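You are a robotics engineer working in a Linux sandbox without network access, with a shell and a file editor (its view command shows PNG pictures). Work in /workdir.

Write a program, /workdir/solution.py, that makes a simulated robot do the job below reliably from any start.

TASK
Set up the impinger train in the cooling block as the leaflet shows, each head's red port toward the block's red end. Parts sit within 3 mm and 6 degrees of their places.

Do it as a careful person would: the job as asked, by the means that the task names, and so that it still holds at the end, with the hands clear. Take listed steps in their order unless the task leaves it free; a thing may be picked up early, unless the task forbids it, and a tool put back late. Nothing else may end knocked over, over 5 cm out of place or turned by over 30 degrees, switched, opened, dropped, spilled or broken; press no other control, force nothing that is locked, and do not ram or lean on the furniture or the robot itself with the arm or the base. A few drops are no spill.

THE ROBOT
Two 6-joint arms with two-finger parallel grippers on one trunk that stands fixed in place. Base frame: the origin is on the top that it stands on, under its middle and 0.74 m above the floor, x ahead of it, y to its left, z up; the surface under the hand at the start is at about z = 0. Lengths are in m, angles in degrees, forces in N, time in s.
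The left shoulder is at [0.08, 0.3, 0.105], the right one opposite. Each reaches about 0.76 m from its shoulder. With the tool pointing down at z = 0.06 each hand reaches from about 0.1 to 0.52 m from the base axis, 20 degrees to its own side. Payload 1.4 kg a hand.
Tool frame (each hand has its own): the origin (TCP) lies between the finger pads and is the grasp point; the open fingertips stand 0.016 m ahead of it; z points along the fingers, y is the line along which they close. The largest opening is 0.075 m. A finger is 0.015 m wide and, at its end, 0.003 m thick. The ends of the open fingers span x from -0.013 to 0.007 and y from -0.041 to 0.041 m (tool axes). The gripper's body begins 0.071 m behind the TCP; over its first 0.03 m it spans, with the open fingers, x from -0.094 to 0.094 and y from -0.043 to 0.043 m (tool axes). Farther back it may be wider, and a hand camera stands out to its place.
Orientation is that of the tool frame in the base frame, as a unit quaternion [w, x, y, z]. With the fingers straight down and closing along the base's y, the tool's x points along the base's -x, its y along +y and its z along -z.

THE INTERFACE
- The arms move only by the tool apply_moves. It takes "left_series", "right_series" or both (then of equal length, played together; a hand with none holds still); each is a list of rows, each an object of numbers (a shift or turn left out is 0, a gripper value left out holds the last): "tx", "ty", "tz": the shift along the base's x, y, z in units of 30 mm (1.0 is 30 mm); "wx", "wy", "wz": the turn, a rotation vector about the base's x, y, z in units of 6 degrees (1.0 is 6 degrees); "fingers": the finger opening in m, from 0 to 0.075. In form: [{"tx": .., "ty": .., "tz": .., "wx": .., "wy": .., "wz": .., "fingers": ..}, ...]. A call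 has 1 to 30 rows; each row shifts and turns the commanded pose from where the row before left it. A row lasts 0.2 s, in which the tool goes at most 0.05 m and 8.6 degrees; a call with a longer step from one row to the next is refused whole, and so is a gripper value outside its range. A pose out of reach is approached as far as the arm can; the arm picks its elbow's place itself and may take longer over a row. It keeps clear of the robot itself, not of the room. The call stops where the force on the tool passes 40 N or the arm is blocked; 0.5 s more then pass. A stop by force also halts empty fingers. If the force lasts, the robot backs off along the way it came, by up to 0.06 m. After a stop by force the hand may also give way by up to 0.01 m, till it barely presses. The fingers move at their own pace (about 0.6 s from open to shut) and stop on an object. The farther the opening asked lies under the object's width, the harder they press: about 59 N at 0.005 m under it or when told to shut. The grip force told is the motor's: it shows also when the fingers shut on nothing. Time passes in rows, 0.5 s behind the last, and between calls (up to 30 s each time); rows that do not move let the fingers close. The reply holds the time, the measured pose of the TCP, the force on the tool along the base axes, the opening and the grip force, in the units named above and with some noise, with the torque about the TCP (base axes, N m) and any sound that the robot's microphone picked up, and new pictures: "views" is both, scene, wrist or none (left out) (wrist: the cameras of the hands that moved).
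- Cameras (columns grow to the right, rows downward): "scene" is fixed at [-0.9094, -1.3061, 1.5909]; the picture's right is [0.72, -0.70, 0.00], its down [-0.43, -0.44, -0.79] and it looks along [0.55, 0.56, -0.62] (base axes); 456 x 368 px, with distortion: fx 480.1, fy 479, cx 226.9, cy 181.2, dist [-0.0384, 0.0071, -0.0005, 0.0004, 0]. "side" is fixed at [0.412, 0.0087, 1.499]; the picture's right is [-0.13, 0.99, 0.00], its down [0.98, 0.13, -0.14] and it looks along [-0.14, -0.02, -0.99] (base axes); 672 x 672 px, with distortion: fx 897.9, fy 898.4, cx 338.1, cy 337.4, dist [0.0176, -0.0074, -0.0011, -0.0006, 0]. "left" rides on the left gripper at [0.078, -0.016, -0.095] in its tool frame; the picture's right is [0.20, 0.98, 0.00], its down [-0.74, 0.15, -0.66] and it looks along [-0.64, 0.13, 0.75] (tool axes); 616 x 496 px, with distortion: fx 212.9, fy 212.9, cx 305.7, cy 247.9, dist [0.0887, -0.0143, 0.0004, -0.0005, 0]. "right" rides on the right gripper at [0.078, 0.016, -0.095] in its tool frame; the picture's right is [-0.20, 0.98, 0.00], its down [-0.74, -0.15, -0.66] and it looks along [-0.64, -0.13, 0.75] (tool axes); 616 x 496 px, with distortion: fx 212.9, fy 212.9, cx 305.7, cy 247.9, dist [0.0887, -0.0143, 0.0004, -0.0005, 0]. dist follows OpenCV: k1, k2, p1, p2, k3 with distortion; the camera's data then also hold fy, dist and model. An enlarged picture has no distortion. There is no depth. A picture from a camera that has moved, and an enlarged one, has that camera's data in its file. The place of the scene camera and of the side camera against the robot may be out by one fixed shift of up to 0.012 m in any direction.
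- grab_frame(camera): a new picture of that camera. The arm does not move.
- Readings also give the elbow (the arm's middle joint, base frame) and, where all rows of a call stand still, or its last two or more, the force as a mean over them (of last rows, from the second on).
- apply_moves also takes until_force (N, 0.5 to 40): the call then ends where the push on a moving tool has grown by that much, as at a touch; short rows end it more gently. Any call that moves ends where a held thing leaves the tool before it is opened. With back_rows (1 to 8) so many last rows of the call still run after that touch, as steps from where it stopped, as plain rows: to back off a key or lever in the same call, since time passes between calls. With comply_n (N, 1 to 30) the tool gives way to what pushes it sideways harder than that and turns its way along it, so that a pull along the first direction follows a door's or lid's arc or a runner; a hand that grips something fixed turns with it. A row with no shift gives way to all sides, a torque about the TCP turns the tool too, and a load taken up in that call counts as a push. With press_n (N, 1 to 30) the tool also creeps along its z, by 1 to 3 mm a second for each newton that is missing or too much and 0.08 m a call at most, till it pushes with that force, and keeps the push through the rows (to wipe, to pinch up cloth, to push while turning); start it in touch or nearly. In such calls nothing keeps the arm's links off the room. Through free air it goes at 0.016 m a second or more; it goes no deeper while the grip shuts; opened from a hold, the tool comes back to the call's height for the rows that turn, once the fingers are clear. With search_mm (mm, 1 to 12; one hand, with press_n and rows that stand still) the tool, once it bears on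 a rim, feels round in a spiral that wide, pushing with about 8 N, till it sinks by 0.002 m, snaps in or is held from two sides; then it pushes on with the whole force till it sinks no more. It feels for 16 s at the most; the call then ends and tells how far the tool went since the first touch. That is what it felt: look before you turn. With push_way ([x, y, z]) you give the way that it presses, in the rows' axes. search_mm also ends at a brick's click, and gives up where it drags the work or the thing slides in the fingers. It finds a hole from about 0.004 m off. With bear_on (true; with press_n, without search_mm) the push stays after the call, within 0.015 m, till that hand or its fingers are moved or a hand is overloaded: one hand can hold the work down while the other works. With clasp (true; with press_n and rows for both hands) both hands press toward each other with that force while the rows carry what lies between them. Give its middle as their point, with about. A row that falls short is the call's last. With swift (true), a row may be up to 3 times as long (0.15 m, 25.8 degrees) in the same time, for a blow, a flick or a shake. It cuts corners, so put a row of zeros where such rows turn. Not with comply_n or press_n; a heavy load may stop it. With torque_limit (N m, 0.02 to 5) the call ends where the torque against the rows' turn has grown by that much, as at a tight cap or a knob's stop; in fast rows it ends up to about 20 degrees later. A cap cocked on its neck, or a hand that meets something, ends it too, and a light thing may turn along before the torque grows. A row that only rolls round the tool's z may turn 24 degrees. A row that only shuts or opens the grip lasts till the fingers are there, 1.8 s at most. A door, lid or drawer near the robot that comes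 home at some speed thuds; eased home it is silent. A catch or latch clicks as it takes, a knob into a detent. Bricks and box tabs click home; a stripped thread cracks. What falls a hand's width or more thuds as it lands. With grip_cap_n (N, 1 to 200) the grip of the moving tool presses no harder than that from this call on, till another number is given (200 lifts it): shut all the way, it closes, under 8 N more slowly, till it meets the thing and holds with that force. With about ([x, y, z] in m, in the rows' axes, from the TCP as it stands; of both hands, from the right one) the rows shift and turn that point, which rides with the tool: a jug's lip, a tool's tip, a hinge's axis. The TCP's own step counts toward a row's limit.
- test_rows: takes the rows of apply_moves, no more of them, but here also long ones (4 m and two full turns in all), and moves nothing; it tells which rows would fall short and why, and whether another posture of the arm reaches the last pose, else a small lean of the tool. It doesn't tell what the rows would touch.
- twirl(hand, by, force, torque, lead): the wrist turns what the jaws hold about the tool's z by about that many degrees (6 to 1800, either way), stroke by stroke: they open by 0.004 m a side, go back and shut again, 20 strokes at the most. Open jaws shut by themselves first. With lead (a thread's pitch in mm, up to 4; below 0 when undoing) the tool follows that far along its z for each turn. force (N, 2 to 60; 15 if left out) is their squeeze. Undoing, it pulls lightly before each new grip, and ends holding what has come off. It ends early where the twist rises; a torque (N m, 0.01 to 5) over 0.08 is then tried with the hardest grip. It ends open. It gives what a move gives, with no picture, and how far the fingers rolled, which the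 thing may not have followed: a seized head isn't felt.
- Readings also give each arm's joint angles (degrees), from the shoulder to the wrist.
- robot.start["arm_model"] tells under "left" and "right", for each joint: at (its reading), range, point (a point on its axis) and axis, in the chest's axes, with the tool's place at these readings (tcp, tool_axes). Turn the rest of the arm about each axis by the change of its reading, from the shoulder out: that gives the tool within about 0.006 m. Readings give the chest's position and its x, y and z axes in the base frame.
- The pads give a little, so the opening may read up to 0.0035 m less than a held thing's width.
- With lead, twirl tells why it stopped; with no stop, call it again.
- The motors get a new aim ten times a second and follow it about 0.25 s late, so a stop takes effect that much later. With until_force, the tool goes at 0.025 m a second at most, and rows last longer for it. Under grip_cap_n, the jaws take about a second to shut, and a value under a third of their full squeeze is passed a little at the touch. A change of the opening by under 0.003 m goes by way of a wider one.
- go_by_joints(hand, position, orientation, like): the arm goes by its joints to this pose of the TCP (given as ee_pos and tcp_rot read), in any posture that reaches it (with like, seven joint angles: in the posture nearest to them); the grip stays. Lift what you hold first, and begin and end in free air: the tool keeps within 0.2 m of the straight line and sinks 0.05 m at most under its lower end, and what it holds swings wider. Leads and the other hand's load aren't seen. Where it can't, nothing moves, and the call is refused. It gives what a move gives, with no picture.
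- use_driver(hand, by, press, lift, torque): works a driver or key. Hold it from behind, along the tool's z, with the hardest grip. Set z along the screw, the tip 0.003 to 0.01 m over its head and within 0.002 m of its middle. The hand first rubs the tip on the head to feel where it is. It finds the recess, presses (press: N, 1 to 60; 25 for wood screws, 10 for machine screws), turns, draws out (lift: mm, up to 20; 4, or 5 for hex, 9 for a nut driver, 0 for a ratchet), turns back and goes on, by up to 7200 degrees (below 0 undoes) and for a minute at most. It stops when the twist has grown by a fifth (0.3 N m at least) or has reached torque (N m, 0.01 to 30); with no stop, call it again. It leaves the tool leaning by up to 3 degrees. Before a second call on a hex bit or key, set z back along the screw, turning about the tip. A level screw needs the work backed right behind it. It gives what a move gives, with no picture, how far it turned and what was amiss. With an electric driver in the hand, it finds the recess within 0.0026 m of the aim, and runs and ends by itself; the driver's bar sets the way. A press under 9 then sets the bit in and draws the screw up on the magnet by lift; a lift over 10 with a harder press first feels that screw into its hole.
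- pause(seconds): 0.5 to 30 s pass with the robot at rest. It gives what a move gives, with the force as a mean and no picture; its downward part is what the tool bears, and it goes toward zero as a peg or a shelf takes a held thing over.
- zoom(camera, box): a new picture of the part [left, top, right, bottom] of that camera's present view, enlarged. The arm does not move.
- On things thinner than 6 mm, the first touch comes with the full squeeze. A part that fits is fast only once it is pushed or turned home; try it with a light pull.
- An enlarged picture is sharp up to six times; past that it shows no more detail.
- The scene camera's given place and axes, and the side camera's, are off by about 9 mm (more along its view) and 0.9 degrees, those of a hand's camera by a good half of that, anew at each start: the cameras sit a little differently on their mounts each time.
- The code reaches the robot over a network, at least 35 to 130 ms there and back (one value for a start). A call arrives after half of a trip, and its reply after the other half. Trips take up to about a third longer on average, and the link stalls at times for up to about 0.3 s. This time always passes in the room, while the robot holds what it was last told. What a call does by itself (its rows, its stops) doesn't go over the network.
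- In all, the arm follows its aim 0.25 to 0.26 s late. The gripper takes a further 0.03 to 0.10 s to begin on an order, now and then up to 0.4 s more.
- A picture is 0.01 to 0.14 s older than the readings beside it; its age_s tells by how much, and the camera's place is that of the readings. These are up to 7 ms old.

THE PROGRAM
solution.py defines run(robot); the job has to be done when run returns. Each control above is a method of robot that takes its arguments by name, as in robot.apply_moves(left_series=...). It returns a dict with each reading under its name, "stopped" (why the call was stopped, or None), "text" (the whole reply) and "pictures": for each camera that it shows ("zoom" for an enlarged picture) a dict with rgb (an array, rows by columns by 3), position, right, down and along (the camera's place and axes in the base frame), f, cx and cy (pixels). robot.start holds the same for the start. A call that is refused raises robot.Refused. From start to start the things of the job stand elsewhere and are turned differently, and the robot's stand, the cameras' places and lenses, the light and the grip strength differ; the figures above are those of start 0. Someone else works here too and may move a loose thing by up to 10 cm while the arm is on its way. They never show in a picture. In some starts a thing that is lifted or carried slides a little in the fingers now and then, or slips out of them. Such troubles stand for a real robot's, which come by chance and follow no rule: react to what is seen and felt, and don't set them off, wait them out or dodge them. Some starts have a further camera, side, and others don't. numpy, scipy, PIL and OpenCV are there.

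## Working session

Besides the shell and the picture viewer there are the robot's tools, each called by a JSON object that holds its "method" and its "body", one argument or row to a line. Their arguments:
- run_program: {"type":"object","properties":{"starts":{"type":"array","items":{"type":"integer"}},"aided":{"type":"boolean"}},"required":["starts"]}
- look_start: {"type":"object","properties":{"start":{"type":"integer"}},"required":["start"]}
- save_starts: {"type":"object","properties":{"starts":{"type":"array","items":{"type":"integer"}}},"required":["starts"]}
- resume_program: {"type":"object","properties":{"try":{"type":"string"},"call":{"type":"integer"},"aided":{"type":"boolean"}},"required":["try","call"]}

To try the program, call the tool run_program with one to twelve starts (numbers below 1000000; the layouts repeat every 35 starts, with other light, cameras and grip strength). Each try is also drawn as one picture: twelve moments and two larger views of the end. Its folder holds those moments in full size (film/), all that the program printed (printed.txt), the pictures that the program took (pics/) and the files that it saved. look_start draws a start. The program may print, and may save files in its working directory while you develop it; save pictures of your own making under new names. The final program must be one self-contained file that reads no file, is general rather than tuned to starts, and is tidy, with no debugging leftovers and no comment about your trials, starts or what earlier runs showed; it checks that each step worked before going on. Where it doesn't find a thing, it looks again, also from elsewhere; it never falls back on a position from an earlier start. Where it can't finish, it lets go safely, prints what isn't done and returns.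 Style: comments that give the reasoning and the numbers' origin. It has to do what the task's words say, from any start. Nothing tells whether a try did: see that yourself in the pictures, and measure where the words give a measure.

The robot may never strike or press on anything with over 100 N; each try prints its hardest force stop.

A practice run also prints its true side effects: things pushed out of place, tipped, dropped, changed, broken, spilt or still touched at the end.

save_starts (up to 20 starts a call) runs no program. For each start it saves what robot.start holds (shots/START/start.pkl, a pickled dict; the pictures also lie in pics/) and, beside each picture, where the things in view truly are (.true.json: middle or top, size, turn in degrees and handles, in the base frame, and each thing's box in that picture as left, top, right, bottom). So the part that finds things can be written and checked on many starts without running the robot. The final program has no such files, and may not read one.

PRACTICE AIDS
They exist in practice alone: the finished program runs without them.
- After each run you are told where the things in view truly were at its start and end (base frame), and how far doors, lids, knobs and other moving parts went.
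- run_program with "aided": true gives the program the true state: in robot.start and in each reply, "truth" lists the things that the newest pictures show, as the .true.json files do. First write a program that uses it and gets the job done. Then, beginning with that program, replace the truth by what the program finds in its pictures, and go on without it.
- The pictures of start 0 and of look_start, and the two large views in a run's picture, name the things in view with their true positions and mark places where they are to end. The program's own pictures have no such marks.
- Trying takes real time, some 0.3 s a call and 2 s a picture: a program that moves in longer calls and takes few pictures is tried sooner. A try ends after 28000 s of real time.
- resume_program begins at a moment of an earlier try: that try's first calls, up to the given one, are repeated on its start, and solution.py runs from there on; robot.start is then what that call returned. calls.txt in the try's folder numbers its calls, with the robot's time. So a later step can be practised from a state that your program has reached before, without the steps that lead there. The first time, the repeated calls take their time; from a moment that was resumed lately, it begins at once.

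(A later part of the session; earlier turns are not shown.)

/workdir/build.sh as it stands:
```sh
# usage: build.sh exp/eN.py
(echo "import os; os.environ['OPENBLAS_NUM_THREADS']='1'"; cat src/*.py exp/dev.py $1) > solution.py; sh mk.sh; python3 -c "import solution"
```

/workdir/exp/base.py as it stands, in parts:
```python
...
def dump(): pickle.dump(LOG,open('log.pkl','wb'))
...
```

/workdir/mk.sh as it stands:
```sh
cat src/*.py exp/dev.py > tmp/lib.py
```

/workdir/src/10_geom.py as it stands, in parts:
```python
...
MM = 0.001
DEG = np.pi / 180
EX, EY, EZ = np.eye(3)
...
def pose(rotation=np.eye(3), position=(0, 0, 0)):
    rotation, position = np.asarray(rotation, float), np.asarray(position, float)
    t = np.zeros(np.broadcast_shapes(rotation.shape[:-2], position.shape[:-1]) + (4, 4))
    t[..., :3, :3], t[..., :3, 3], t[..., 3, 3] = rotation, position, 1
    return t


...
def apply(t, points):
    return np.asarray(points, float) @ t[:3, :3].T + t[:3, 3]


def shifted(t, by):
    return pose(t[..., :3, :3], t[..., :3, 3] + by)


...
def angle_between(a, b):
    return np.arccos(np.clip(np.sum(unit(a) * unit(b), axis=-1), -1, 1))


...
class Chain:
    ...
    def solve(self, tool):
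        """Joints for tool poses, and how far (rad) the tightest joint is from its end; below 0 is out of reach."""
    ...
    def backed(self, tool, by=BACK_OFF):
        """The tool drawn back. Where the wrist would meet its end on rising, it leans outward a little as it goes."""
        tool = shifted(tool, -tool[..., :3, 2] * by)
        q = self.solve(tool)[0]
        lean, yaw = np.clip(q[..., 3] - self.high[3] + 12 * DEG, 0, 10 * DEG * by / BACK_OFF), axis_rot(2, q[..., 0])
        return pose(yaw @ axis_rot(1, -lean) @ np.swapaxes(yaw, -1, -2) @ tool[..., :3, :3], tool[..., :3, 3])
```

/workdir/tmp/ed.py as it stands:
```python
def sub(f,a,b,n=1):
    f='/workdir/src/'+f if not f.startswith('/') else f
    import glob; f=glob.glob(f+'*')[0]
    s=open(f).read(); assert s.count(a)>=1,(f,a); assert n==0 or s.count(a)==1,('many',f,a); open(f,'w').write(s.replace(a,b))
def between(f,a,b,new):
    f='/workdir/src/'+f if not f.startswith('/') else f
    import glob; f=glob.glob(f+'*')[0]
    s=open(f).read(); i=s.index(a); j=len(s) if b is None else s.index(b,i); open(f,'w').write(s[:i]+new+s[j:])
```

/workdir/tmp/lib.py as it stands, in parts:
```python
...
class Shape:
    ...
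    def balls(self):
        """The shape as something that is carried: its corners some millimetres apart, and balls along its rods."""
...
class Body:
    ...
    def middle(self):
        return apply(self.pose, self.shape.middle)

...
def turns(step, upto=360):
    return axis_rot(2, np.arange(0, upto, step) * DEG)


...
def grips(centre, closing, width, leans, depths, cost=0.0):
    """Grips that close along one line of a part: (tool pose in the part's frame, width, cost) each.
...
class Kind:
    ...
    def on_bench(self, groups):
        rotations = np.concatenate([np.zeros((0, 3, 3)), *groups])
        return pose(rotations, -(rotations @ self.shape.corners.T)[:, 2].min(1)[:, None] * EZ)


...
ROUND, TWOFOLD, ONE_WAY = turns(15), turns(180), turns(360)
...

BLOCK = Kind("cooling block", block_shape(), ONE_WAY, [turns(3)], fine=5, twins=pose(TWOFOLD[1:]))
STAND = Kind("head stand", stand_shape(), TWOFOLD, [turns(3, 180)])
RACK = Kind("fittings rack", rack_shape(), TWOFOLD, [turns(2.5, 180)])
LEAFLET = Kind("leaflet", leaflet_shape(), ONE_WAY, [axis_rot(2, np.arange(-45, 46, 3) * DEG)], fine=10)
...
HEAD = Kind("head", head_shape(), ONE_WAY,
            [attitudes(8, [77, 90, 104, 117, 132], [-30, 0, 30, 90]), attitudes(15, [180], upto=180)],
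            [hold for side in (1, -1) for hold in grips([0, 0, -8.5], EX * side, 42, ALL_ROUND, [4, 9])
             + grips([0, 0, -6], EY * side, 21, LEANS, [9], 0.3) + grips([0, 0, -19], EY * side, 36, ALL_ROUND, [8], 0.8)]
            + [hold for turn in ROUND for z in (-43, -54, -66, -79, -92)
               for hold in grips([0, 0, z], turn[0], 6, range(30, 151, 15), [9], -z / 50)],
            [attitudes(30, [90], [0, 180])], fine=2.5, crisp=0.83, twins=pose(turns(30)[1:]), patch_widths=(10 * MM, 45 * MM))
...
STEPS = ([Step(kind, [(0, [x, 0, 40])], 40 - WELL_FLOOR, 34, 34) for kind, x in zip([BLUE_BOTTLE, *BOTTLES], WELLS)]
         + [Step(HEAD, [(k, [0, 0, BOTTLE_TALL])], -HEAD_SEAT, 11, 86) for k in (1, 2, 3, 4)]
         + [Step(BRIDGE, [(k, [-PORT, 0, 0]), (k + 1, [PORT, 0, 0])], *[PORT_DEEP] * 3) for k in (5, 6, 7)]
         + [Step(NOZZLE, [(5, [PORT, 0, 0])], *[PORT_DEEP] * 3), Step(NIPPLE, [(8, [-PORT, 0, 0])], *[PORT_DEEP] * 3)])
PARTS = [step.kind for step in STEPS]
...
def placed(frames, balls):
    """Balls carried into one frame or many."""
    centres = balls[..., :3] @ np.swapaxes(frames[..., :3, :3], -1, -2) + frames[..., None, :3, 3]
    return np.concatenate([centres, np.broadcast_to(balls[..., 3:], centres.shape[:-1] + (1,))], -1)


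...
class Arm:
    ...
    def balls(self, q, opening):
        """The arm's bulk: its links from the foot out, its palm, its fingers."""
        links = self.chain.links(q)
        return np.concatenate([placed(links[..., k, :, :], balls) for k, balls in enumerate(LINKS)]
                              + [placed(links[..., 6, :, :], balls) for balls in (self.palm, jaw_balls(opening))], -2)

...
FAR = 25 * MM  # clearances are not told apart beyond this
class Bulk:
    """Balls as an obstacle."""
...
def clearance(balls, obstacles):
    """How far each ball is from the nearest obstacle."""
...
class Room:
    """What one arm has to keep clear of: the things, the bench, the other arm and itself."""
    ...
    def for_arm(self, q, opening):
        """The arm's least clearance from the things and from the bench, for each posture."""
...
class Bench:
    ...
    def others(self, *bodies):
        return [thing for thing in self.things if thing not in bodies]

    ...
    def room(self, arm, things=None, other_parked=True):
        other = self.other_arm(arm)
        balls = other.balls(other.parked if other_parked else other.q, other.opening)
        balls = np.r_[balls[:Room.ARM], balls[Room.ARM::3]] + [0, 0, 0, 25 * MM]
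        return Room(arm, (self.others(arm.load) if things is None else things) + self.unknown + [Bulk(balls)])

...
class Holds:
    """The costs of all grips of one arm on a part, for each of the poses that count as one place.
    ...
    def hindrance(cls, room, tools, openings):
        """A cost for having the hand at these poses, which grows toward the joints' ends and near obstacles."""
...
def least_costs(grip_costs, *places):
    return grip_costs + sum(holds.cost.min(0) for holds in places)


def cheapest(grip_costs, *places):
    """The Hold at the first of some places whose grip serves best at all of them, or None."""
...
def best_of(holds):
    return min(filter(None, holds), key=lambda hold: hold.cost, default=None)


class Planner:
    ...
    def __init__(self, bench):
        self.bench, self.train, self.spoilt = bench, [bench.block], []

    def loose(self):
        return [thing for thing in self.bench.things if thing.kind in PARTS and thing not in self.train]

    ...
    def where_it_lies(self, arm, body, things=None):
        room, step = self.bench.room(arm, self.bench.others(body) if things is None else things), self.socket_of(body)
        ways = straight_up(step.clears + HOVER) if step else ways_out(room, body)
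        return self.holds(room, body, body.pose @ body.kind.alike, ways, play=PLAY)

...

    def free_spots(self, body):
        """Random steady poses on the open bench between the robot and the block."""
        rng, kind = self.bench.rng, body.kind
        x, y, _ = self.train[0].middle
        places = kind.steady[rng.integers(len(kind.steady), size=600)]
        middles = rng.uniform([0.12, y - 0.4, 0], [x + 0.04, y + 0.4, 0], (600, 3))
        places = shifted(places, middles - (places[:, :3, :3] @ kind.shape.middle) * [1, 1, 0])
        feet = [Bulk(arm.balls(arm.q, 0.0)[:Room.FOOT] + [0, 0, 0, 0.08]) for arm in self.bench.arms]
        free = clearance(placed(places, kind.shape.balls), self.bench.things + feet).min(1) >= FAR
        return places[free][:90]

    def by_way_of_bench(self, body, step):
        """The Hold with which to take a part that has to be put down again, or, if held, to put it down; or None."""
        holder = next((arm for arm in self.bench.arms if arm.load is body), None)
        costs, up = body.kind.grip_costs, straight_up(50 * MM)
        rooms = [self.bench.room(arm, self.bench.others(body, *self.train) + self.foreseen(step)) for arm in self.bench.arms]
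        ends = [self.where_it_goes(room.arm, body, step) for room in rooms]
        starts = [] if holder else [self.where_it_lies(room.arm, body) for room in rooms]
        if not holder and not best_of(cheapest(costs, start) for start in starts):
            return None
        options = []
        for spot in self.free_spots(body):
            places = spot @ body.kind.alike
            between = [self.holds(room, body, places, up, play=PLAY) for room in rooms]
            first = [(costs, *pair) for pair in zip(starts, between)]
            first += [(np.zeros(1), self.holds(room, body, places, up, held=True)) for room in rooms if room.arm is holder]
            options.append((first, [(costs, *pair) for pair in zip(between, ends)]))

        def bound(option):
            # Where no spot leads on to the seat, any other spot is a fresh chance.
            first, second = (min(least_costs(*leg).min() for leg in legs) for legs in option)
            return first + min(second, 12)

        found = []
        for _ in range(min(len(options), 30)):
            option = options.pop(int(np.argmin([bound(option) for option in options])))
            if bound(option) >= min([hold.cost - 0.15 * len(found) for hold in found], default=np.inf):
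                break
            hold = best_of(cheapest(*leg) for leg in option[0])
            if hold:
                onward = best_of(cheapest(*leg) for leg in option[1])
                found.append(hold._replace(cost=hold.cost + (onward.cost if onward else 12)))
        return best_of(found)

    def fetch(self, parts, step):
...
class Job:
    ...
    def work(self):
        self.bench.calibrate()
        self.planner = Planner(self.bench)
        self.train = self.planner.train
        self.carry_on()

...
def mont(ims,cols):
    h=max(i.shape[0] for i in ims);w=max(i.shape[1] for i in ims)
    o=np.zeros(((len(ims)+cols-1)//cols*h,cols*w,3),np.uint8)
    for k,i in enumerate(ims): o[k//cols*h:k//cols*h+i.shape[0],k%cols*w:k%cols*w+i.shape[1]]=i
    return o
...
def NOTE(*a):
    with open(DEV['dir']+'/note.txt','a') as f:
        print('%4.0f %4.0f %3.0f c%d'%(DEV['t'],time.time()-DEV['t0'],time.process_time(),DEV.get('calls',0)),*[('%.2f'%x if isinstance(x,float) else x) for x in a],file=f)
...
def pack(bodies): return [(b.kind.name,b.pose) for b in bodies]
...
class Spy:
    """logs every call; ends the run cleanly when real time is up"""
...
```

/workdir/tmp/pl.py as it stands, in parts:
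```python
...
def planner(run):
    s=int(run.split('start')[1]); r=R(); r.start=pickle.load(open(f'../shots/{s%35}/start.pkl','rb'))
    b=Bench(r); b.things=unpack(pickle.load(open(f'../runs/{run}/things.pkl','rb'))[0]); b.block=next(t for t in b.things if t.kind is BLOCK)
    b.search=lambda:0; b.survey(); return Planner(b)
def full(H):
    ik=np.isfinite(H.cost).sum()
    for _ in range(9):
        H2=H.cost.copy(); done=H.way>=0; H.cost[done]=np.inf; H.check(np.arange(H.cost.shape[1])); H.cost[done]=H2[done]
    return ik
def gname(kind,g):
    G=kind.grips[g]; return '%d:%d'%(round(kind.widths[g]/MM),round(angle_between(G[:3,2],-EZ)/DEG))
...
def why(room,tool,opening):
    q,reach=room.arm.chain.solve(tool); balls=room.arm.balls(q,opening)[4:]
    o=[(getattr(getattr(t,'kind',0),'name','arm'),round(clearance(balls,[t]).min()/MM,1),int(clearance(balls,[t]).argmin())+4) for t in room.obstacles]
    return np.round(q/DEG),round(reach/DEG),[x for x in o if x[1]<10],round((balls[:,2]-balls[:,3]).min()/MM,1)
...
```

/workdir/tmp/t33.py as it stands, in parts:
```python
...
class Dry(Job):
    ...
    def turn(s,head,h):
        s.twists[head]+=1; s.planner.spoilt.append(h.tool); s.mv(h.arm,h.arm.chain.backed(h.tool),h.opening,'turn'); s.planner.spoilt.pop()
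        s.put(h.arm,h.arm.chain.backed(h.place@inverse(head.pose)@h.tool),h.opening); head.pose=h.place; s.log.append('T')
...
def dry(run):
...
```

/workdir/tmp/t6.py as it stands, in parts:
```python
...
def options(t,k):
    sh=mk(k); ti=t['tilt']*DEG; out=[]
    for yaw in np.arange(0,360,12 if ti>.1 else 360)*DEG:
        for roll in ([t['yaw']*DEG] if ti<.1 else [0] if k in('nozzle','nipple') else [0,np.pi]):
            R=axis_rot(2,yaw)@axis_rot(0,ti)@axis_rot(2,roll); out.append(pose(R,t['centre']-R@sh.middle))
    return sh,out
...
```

```bash
cd /workdir/tmp; cat > mp.py <<'E'
from pl import *
COL={'head':(255,255,255),'bridge':(0,200,0),'nozzle':(0,0,255),'nipple':(255,80,0),'head stand':(150,120,100),'fittings rack':(60,60,60),'cooling block':(190,190,190),'leaflet':(220,220,160)}
def topmap(things,mark=(),size=420,c=None,span=.62,text=''):
    blk=next(t for t in things if t.kind is BLOCK); c=np.array([.33,blk.middle[1]-.12]) if c is None else c
    im=np.full((size,size,3),(70,110,140),np.uint8); k=size/span
    P=lambda p:np.int32(np.c_[(c[1]-p[:,1])*k+size/2,(c[0]-p[:,0])*k+size/2])
    for t in sorted(things,key=lambda t:t.kind in PARTS):
        pts=t.corners; n=len(t.shape.boxes)*8; groups=list(pts[:n].reshape(-1,8,3))+list(pts[n:].reshape(-1,24,3))
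        for g in groups:
            h=cv2.convexHull(P(g)); cv2.fillConvexPoly(im,h,(255,0,255) if t in mark else COL.get(t.kind.name,(0,170,220) if t.kind in BOTTLES else (30,30,30))); cv2.polylines(im,[h],True,(0,0,0))
    cv2.putText(im,text,(3,14),0,.5,(0,255,255)); return im
E
cat > t34.py <<'E'
from t33 import *; from mp import *
import io,contextlib
ims=[]; out={}
for run in sys.argv[1:]:
    with contextlib.redirect_stdout(io.StringIO()): j=dry(run)
    st=STEPS[len(j.train)-1]; stuck=[x for x in j.planner.loose() if x.kind is st.kind]
    ims.append(topmap(j.bench.things,stuck,text=run))
    for x in stuck:
        o=''
        for a in j.bench.arms:
            for nm,th in (('now',None),('notrain',j.bench.others(x,*j.train[1:])),('fixed',j.bench.others(*j.planner.loose(),*j.train[1:]))):
                h=cheapest(x.kind.grip_costs,j.planner.where_it_lies(a,x,th)); o+=' %s:%s=%s'%(a.side[0],nm,h and '%.1f/%d'%(h.cost,h.width/MM))
        print(run,x.middle,'tilt %.0f'%(angle_between(x.pose[:3,2],EZ)/DEG),'xz %.2f'%x.pose[2,0],o)
cv2.imwrite('o.png',mont(ims,3))
E
python3 t34.py 016_start{2,3,7,10,11,12,13} 015_start{4,26}
```

```text
016_start2 [ 0.32 -0.35  0.01] tilt 79 xz -0.19  l:now=None l:notrain=None l:fixed=None r:now=None r:notrain=None r:fixed=None
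016_start2 [ 0.17 -0.48  0.03] tilt 90 xz -0.19  l:now=None l:notrain=None l:fixed=None r:now=None r:notrain=None r:fixed=None
016_start3 [ 0.6  -0.38  0.02] tilt 90 xz 0.00  l:now=None l:notrain=None l:fixed=None r:now=None r:notrain=None r:fixed=None
016_start7 [ 0.43 -0.25  0.01] tilt 80 xz 0.44  l:now=None l:notrain=None l:fixed=None r:now=None r:notrain=None r:fixed=None
016_start10 [ 0.44 -0.31  0.02] tilt 90 xz -0.00  l:now=None l:notrain=None l:fixed=None r:now=None r:notrain=None r:fixed=None
016_start10 [ 0.42 -0.47  0.02] tilt 90 xz -0.00  l:now=None l:notrain=None l:fixed=None r:now=None r:notrain=None r:fixed=None
016_start11 [ 0.39 -0.26  0.08] tilt 89 xz -0.00  l:now=6.0/6 l:notrain=2.2/6 l:fixed=2.2/6 r:now=0.3/42 r:notrain=0.3/42 r:fixed=0.3/42
016_start11 [ 0.14 -0.42  0.02] tilt 90 xz 0.19  l:now=None l:notrain=None l:fixed=None r:now=None r:notrain=None r:fixed=None
016_start12 [ 0.45 -0.34  0.02] tilt 90 xz 0.00  l:now=None l:notrain=None l:fixed=None r:now=None r:notrain=None r:fixed=None
016_start13 [ 0.46 -0.62  0.02] tilt 90 xz -0.02  l:now=None l:notrain=None l:fixed=None r:now=None r:notrain=None r:fixed=None
015_start4 [ 0.5  -0.08  0.02] tilt 90 xz -0.00  l:now=None l:notrain=None l:fixed=None r:now=None r:notrain=None r:fixed=None
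015_start26 [ 0.18 -0.63  0.02] tilt 91 xz -0.01  l:now=None l:notrain=None l:fixed=None r:now=None r:notrain=None r:fixed=None
```

View /workdir/tmp/o.png

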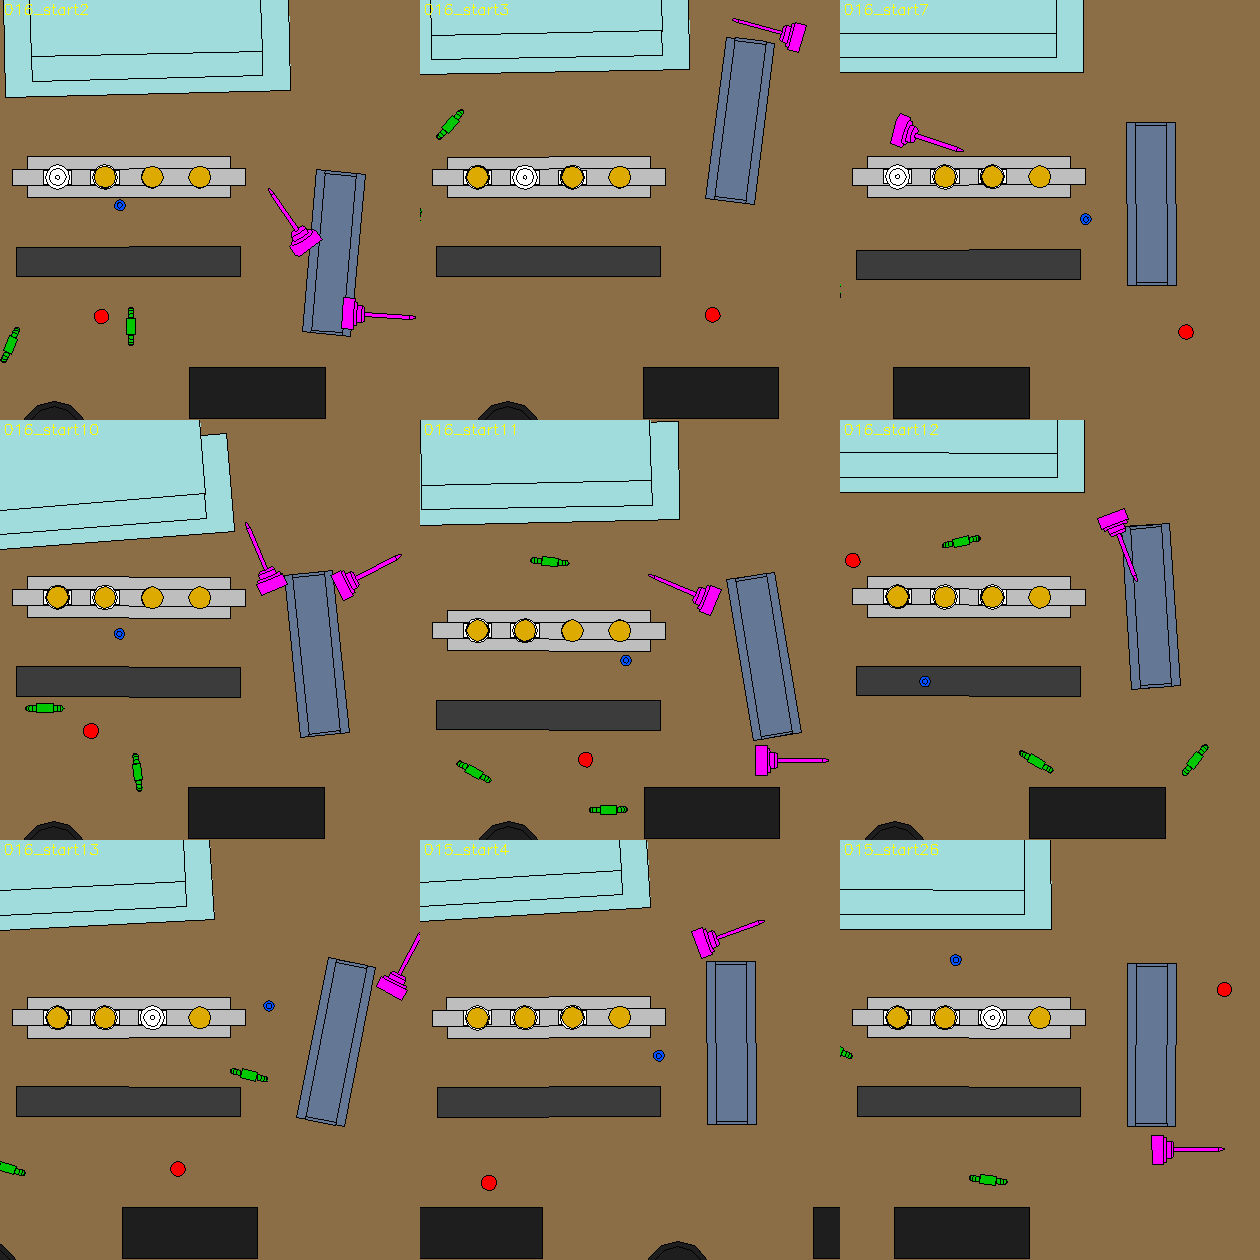

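```bash
cd /workdir/tmp; cat > t35.py <<'E'
from t33 import *; from mp import *
import io,contextlib,collections
print(len(HEAD.grips),collections.Counter(np.round(HEAD.widths/MM)))
print(collections.Counter((round(apply(g,EZ*.009)[2]/MM),gname(HEAD,k)) for k,g in enumerate(HEAD.grips) if HEAD.widths[k]<.01))
for run in sys.argv[1:]:
    with contextlib.redirect_stdout(io.StringIO()): j=dry(run)
    st=STEPS[len(j.train)-1]; x=[x for x in j.planner.loose() if x.kind is st.kind][-1]
    H=j.planner.where_it_lies(j.bench.arms[1],x); print(run,H.ways[:,-1],np.isfinite(H.cost).sum())
    T=H.tools[0]; c=Holds.hindrance(H.room,T,H.widths+.01); print(np.isfinite(c).sum())
    q,reach=H.room.arm.chain.solve(T); th,be=H.room.for_arm(q,H.widths+.01); sc=np.where(reach>3*DEG,np.minimum(th,be),-1)
    for g in np.argsort(-sc)[:4]: print('  ',gname(HEAD,g),why(H.room,T[g],H.widths[g]+.01),why(H.room,H.room.arm.chain.backed(T[g]),H.widths[g]+.01)[1:])
E
python3 t35.py 016_start{13,11,3} 015_start{26,4}
```

```text
672 Counter({np.float64(6.0): 518, np.float64(42.0): 96, np.float64(36.0): 48, np.float64(21.0): 10})
Counter({(-54, '6:105'): 24, (-54, '6:120'): 24, (-54, '6:135'): 24, (-54, '6:150'): 24, (-66, '6:90'): 24, (-66, '6:105'): 24, (-66, '6:120'): 24, (-66, '6:135'): 24, (-66, '6:150'): 24, (-79, '6:75'): 24, (-79, '6:90'): 24, (-79, '6:105'): 24, (-79, '6:120'): 24, (-79, '6:135'): 24, (-79, '6:150'): 24, (-92, '6:75'): 24, (-92, '6:90'): 24, (-92, '6:105'): 24, (-92, '6:120'): 24, (-92, '6:135'): 24, (-92, '6:150'): 24, (-66, '6:75'): 14})
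016_start13 [[0.   0.   0.06]] 12
0
   42:75 (array([-39.,  41.,  70.,  54.,   2.,  11.]), 34, [('head stand', np.float64(-10.3), 101)], np.float64(11.0)) (28, [('head stand', np.float64(-3.3), 91)], np.float64(49.5))
   42:75 (array([-39.,  42.,  70.,  53.,   2.,  11.]), 35, [('head stand', np.float64(-13.9), 101)], np.float64(6.1)) (29, [('head stand', np.float64(-7.5), 91)], np.float64(44.7))
   42:60 (array([-40.,  28.,  95.,  27.,   5.,  11.]), 61, [('head stand', np.float64(-12.8), 36)], np.float64(6.0)) (56, [('head stand', np.float64(-10.5), 92)], np.float64(40.5))
   42:45 (array([-42.,  20., 115.,   1.,   9.,  10.]), 60, [('head stand', np.float64(-15.0), 35)], np.float64(6.7)) (57, [('head stand', np.float64(-11.9), 96)], np.float64(34.8))
016_start11 [[ 0.    0.    0.06]
 [-0.08  0.04  0.06]
 [-0.04  0.08  0.06]] 83
0
   42:120 (array([-75.,   5., 137.,  65.,  17.,  -8.]), 23, [('head stand', np.float64(-3.4), 96)], np.float64(4.8)) (13, [('head stand', np.float64(8.6), 91)], np.float64(38.9))
   42:105 (array([-74., -14., 144.,  61.,  14., -13.]), 27, [('head stand', np.float64(-4.2), 96)], np.float64(5.6)) (17, [('head stand', np.float64(9.4), 86)], np.float64(43.5))
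   42:120 (array([-75.,   5., 138.,  64.,  17.,  -8.]), 24, [('foot plate', np.float64(9.1), 140), ('head stand', np.float64(-4.6), 96)], np.float64(0.6)) (14, [('head stand', np.float64(7.4), 91)], np.float64(34.7))
   6:105 (array([-120.,   28.,  140.,   77.,   41., -112.]), 6, [('foot plate', np.float64(0.4), 32)], np.float64(-0.9)) (8, [], np.float64(18.2))
016_start3 [[0.   0.   0.06]] 86
0
   6:75 (array([-17.,  34., 104.,  -3.,  16., -89.]), 29, [('head stand', np.float64(-8.7), 91)], np.float64(3.6)) (30, [('head stand', np.float64(-5.2), 26)], np.float64(31.0))
   6:75 (array([-17.,  40.,  85.,  26.,  16., -89.]), 29, [('head stand', np.float64(-6.7), 31)], np.float64(4.5)) (31, [('head stand', np.float64(-6.0), 81)], np.float64(38.0))
   6:75 (array([-17.,  53.,  57.,  56.,  15., -89.]), 28, [('head stand', np.float64(-8.9), 146)], np.float64(6.1)) (26, [('head stand', np.float64(-4.5), 126)], np.float64(43.5))
   6:75 (array([-14.,  35., 117., -32.,  13., -91.]), 27, [('head stand', np.float64(-10.7), 36)], np.float64(2.2)) (28, [('head stand', np.float64(-15.1), 101)], np.float64(21.6))
015_start26 [[0.   0.   0.06]] 12
0
   42:105 (array([-72.,  35.,  85.,  74.,   4., -17.]), 14, [('head stand', np.float64(-10.2), 91)], np.float64(12.3)) (13, [('head stand', np.float64(-4.2), 86)], np.float64(50.9))
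   42:105 (array([-71.,  35.,  86.,  73.,   4., -17.]), 15, [('head stand', np.float64(-10.4), 91)], np.float64(7.4)) (13, [('head stand', np.float64(-4.6), 86)], np.float64(46.1))
   42:90 (array([-69.,  21., 102.,  57.,  -1., -20.]), 31, [('head stand', np.float64(-13.1), 96)], np.float64(13.3)) (23, [('head stand', np.float64(-5.3), 87)], np.float64(53.3))
   42:75 (array([-66.,   8., 117.,  40.,  -7., -22.]), 48, [('head stand', np.float64(-13.4), 96)], np.float64(12.2)) (39, [('head stand', np.float64(-5.0), 88)], np.float64(50.7))
015_start4 [[0.   0.   0.06]] 138
10
   6:120 (array([17., 58., 41., 83., 30., 94.]), 5, [], np.float64(8.1)) (17, [], np.float64(41.5))
   6:120 (array([18., 58., 42., 82., 30., 92.]), 6, [], np.float64(8.1)) (19, [], np.float64(41.4))
   6:135 (array([14., 60., 41., 84., 44., 97.]), 4, [], np.float64(7.9)) (14, [], np.float64(34.7))
   6:135 (array([16., 59., 43., 82., 45., 95.]), 6, [], np.float64(7.8)) (17, [], np.float64(34.7))
```

```bash
cd /workdir/tmp; cat > p4.py <<'E'
from ed import *
sub('30_','''            + [hold for turn in ROUND for z in (-43, -54, -66, -79, -92)
               for hold in grips([0, 0, z], turn[0], 6, range(30, 151, 15), [9], -z / 50)],''','''            + [hold for turn in ROUND for z, depth in ((-43, 9), (-54, 10), (-66, 10), (-79, 11), (-92, 12))
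               for hold in grips([0, 0, z], turn[0], 6, [*range(-150, -29, 15), *range(30, 151, 15)], [depth], -z / 60 - 0.3)],''')
between('70_','    def free_spots','    def by_way_of_bench','''    def free_spots(self, body, room=None):
        """Random steady poses on the open bench between the robot and the block; for a held part, those it can reach."""
        rng, kind = self.bench.rng, body.kind
        x, y, _ = self.train[0].middle
        steady = kind.steady
        if abs(body.pose[2, 2]) < 0.5:  # what was found lying may be left as it lay
            steady = np.r_[steady, kind.on_bench([turns(30) @ body.pose[:3, :3]])]
        places = steady[rng.integers(len(steady), size=3000 if room else 600)]
        middles = rng.uniform([0.12, y - 0.4, 0], [x + 0.06, y + 0.4, 0], (len(places), 3))
        places = shifted(places, middles - (places[:, :3, :3] @ kind.shape.middle) * [1, 1, 0])
        if room:
            places = np.r_[self.meant_for.get(body, places[:0]), places]
            places = places[room.arm.chain.solve(places[:, None] @ kind.alike @ room.arm.grip)[1].max(1) > 3 * DEG][:600]
        feet = [Bulk(arm.balls(arm.q, 0.0)[:Room.FOOT] + [0, 0, 0, 0.08]) for arm in self.bench.arms]
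        free = clearance(placed(places, kind.shape.balls), self.bench.others(room and body) + feet).min(1, initial=FAR) >= FAR
        return places[free][:90]

''')
sub('70_','''        for spot in self.free_spots(body):''','''        for spot in self.free_spots(body, next((room for room in rooms if room.arm is holder), None)):''')
sub('70_','''            options.append((first, [(costs, *pair) for pair in zip(between, ends)]))

        def bound(option):
            # Where no spot leads on to the seat, any other spot is a fresh chance.
            first, second = (min(least_costs(*leg).min() for leg in legs) for legs in option)
            return first + min(second, 12)

        found = []
        for _ in range(min(len(options), 30)):
            option = options.pop(int(np.argmin([bound(option) for option in options])))
            if bound(option) >= min([hold.cost - 0.15 * len(found) for hold in found], default=np.inf):
                break
            hold = best_of(cheapest(*leg) for leg in option[0])
            if hold:
                onward = best_of(cheapest(*leg) for leg in option[1])
                found.append(hold._replace(cost=hold.cost + (onward.cost if onward else 12)))
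        return best_of(found)
''','''            options.append((first, [(costs, *pair) for pair in zip(between, ends)], spot))

        def bound(option):
            # Where no spot leads on to the seat, any other spot is a fresh chance.
            first, second = (min(least_costs(*leg).min() for leg in legs) for legs in option[:2])
            return first + min(second, 12)

        best, good_enough = None, np.inf
        for _ in range(min(len(options), 40)):
            first, second, spot = options.pop(int(np.argmin([bound(option) for option in options])))
            if bound((first, second)) >= good_enough:
                break
            hold = best_of(cheapest(*leg) for leg in first)
            if hold:
                onward = best_of(cheapest(*leg) for leg in second)
                hold = hold._replace(cost=hold.cost + (onward.cost if onward else 12))
                if not best or hold.cost < best.cost:
                    best, self.meant_for[body] = hold, spot[None]
                good_enough = min(good_enough, best.cost) - 0.15
        return best
''')
sub('70_','''        self.bench, self.train, self.spoilt = bench, [bench.block], []
''','''        self.bench, self.train = bench, [bench.block]
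        self.spoilt, self.meant_for = [], {}  # tool poses that have failed; the spot that a part was taken for
''')
E
python3 p4.py; cd ..; sh mk.sh; cd tmp; cat > dry.sh <<'E'
export OPENBLAS_NUM_THREADS=1; timeout 550 python3 t33.py 016_start{0,1,2,3,6,7,8,9} 010_start18 > a.txt 2>&1 &
timeout 550 python3 t33.py 016_start{10,11,12,13} 015_start{4,5,26,30} 010_start31 > b.txt 2>&1; wait; cat a.txt b.txt | sed 's/B.32([0-9.]*) #[1-4] //g; s/\(\[[^]]*\]\)\( \1\)*/\1/g'
E
bash dry.sh
```

```text
016_start0 FAIL 12s Ul13(0.9) v Ur13(0.8) v Hr42(3.1) #5(2.2) T Hl42(2.3) v Hl42(2.0) #6 T Hr6(5.1) v Hr42(2.8 c5) #7(2.1) T [there is no way to take a head]
016_start1 OK 25s Hr42(2.2) #5 T Hr42(2.2) v Hr42(2.2) #6 T Hr6(3.8) v Hr42(0.8) #7 Hr42(4.1 c2) v Hr42(2.4) #8(2.2) T Ur13(0.8) #9 Ur57(2.8) #10 Ur13(4.1) v Ur57(2.8) #11 Zr15(5.0 c4) v Zl22(2.6) #12 Nl16(2.5) v Nr8(1.8) #13
016_start2 FAIL 22s Ur13(1.4) v Hr42(2.1) v Hl42(2.0) #5 T Hr6(3.4) v Hl42(1.9) #6 T Hr42(2.9) v Hr42(2.1) #7 T Hr6(4.2) v Hr42(2.2) #8(2.1) T Ur13(0.5) #9 Ur13(0.7) #10 Ul13(1.4) v Ur13(1.2) #11 Zl22(1.4) #12 Nr16(5.7 c2) [there is no place to put the n]
016_start3 FAIL 16s Hr42(2.2) v Hl42(2.0) #5 T Hr6(3.8) v Hl42(1.9) #6 T Hr6(4.2) v Hl42(2.5) #7(2.3) T [there is no way to take a head]
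016_start6 OK 21s Ur13(1.4) v Hr42(2.1) v Hl42(1.9) #5 T Hr42(2.3) v Hl42(1.9) #6 T Hr42(3.2) v Hr42(2.1) #7 T Hl6(3.7) v Hr42(2.4) #8(2.2) T Ur13(0.5) #9 Ur13(0.9) #10 Ur57(7.8 c1) v Ur13(1.2) #11 Zr22(1.4) #12 Nl16(2.3) v Nr8(1.9) #13
016_start7 FAIL 11s Hr6(5.6 c1) v Hr42(3.1) v Hr42(4.6) v Hr42(1.0) #5 Hr42(2.3) #6(2.1) T Hr42(2.5) #7(2.2) T Hr42(2.9) #8(2.6) T Ur57(2.6) #9 Ur57(4.4) #10 [no bridge is to be found]
016_start8 OK 13s Hl42(2.7) v Hl42(1.0) #5 Hr42(2.4) #6 T Hr42(3.2) v Hr42(2.0) #7 T Hr6(3.5) v Hr42(2.3) #8(2.1) T Ul13(0.6) #9 Ul13(0.6) #10 Ur13(1.1) #11 Zl22(1.4) #12 Nl16(4.3) v Nr8(2.1) #13
016_start9 OK 21s Ur13(3.0) v Hr42(2.4) v Hl42(1.9) #5 T Hr42(3.6 c4) v Hr42(2.1) #6 T Hr6(4.2) v Hr42(2.3) #7(2.1) T Hr6(6.2) v Hr42(3.2) #8(2.5) T Ur13(0.9) #9 Ur57(2.8) #10 Ur57(2.8) #11 Zr22(1.4) #12 Nr8(1.8) #13
010_start18 OK 21s Zr22(5.2) v Hr42(2.4) #5(2.2) T Hr42(2.7) #6(2.2) T Hr6(3.2) v Hl42(1.5) #7 T Hr6(4.5) v Hr42(2.4) #8(2.2) T Ur13(0.6) #9 Ur13(2.6 c4) #10 Ur13(3.4) v Ur57(2.8) #11 Zl22(2.6) #12 Nr8(1.8) #13
016_start10 OK 28s Hr42(2.1) NOROUTE(down) [no route] NOROUTE(down) [no route] v Hr42(2.1) #5 T Hr42(2.5) v Hr42(2.1) #6 T Hr6(3.4) v Hr42(2.2) #7 T Hr6(4.2) v Hr42(2.4) #8(2.2) T Ur13(0.5) #9 Ur13(0.7) #10 Ur13(1.2) #11 Zl22(1.4) #12 Nr8(3.1) #13
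016_start11 OK 24s Ul13(0.9) v Hr42(2.5) v Hl42(2.0) #5 T Hr6(4.1) v Hl42(1.9) #6 T Hr6(4.6) v Hr42(2.8) #7(2.7) T T Hr42(3.3) v Hr42(2.6) #8 T Ur13(0.4) #9 Ur13(0.5) #10 Ur13(2.5 c3) #11 Zl22(1.4) #12 Nr8(4.6 c2) #13
016_start12 OK 23s Hr42(2.4) v Hl42(1.9) #5 T Hr6(3.2) v Hl42(1.3) #6 Hr6(4.2) v Hl42(2.5) #7(2.3) T Hr6(5.9 c1) v Hl42(2.5) #8(2.3) T Ur13(0.8) #9 Ul13(0.9) #10 Ur13(1.7) v Ur13(1.2) #11 Zl22(1.4) #12 Nr8(1.9) #13
016_start13 OK 25s Nr16(5.2 c4) [there is no place to put the n] v Hr6(4.9) v Hr42(3.6) #5(2.2) T Hr42(2.7) v Hr42(2.1) #6 T Hr6(4.6) v Hr42(2.5) #7(2.1) T Hr6(4.3) v Hr42(2.4) #8(2.2) T Ur13(0.9) #9 Ur57(2.8) #10 Ur57(2.8) #11 Zr22(3.4 c5) #12 Nr8(1.8) #13
015_start4 FAIL 26s Hl6(4.1) v Hl42(2.4) #5(2.2) T Hl42(2.8) v Hl42(2.4) #6(2.2) T Hr6(3.8) v Hr42(2.1) #7 T Hl6(4.5) NOROUTE(down) [no route] NOROUTE(down) [no route] NOROUTE(down) [no route] NOROUTE(down) [no route]
015_start5 OK 14s Hr42(2.7) #5(2.5) T T Hr42(3.3 c5) #6 T Hr42(4.3 c2) #7(2.1) T Hr6(4.3) v Hr42(2.4) #8(2.2) T Ur13(0.9) #9 Ur57(2.8) #10 Ur13(3.2) v Ur57(2.8) #11 Zr22(1.9) #12 Nr8(1.8) #13
015_start26 FAIL 18s Hr6(4.9 c4) v Hl42(2.1) #5 T Hr42(2.5) v Hr42(2.3) #6(2.1) T Hr42(3.0) v Hr42(2.4) #7(2.2) T Hr6(3.8) v Hr42(2.5) #8(2.4) T Ur57(2.6) #9 Ur57(3.0) #10 [there is no way to take a brid]
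015_start30 OK 32s Hr42(2.0) v Hl42(1.9) #5 T Hr42(2.8) v Hl42(2.0) #6 T Hr6(3.6) v Hr42(2.3) #7(2.1) T Hr6(4.4) v Hr21(3.2) #8 T Ur13(0.9) #9 Ur57(3.1) #10 Ur13(3.2) v Ur57(2.8) #11 NOROUTE(take) [no route] Zr22(3.4) #12 Nr8(1.8) #13
010_start31 OK 31s Ul13(7.8) v Zl22(3.3 c4) v Hr6(3.1) v Hl42(1.5) #5 T Hl6(4.5) v Hl42(2.0) #6 T Hl6(7.2 c2) v Hl42(2.9) #7(2.7) T T Hr36(5.9) v Hl21(3.1) #8 T Ul13(0.4) #9 Ul13(0.4) #10 Ul13(3.6) #11 Zl22(1.4) #12 Nr8(2.0) #13
```

```bash
cd /workdir; cat > exp/e6.py <<'E'
def run(robot):
    robot=Spy(robot,LIMIT)
    job=Job(robot)
    try: job.work()
    except OutOfTime: print('out of time')
    except Trouble as t: print('gave up',t)
    except Exception:
        import traceback; NOTE('CRASH',traceback.format_exc()); print(traceback.format_exc()[-400:])
    finally:
        NOTE('END',len(job.train)-1); print('set up',len(job.train)-1); bench=job.bench
        pickle.dump((pack(bench.things),[(a.slip,a.chain.foot-a.told.foot,a.mount) for a in bench.arms]),open('things.pkl','wb'))
LIMIT=2600
E
sh build.sh exp/e6.py; df -h . | tail -1; du -sh runs
```

```text
/dev/vda        252G  4.9G   77G   6% /
2.9G	runs
```

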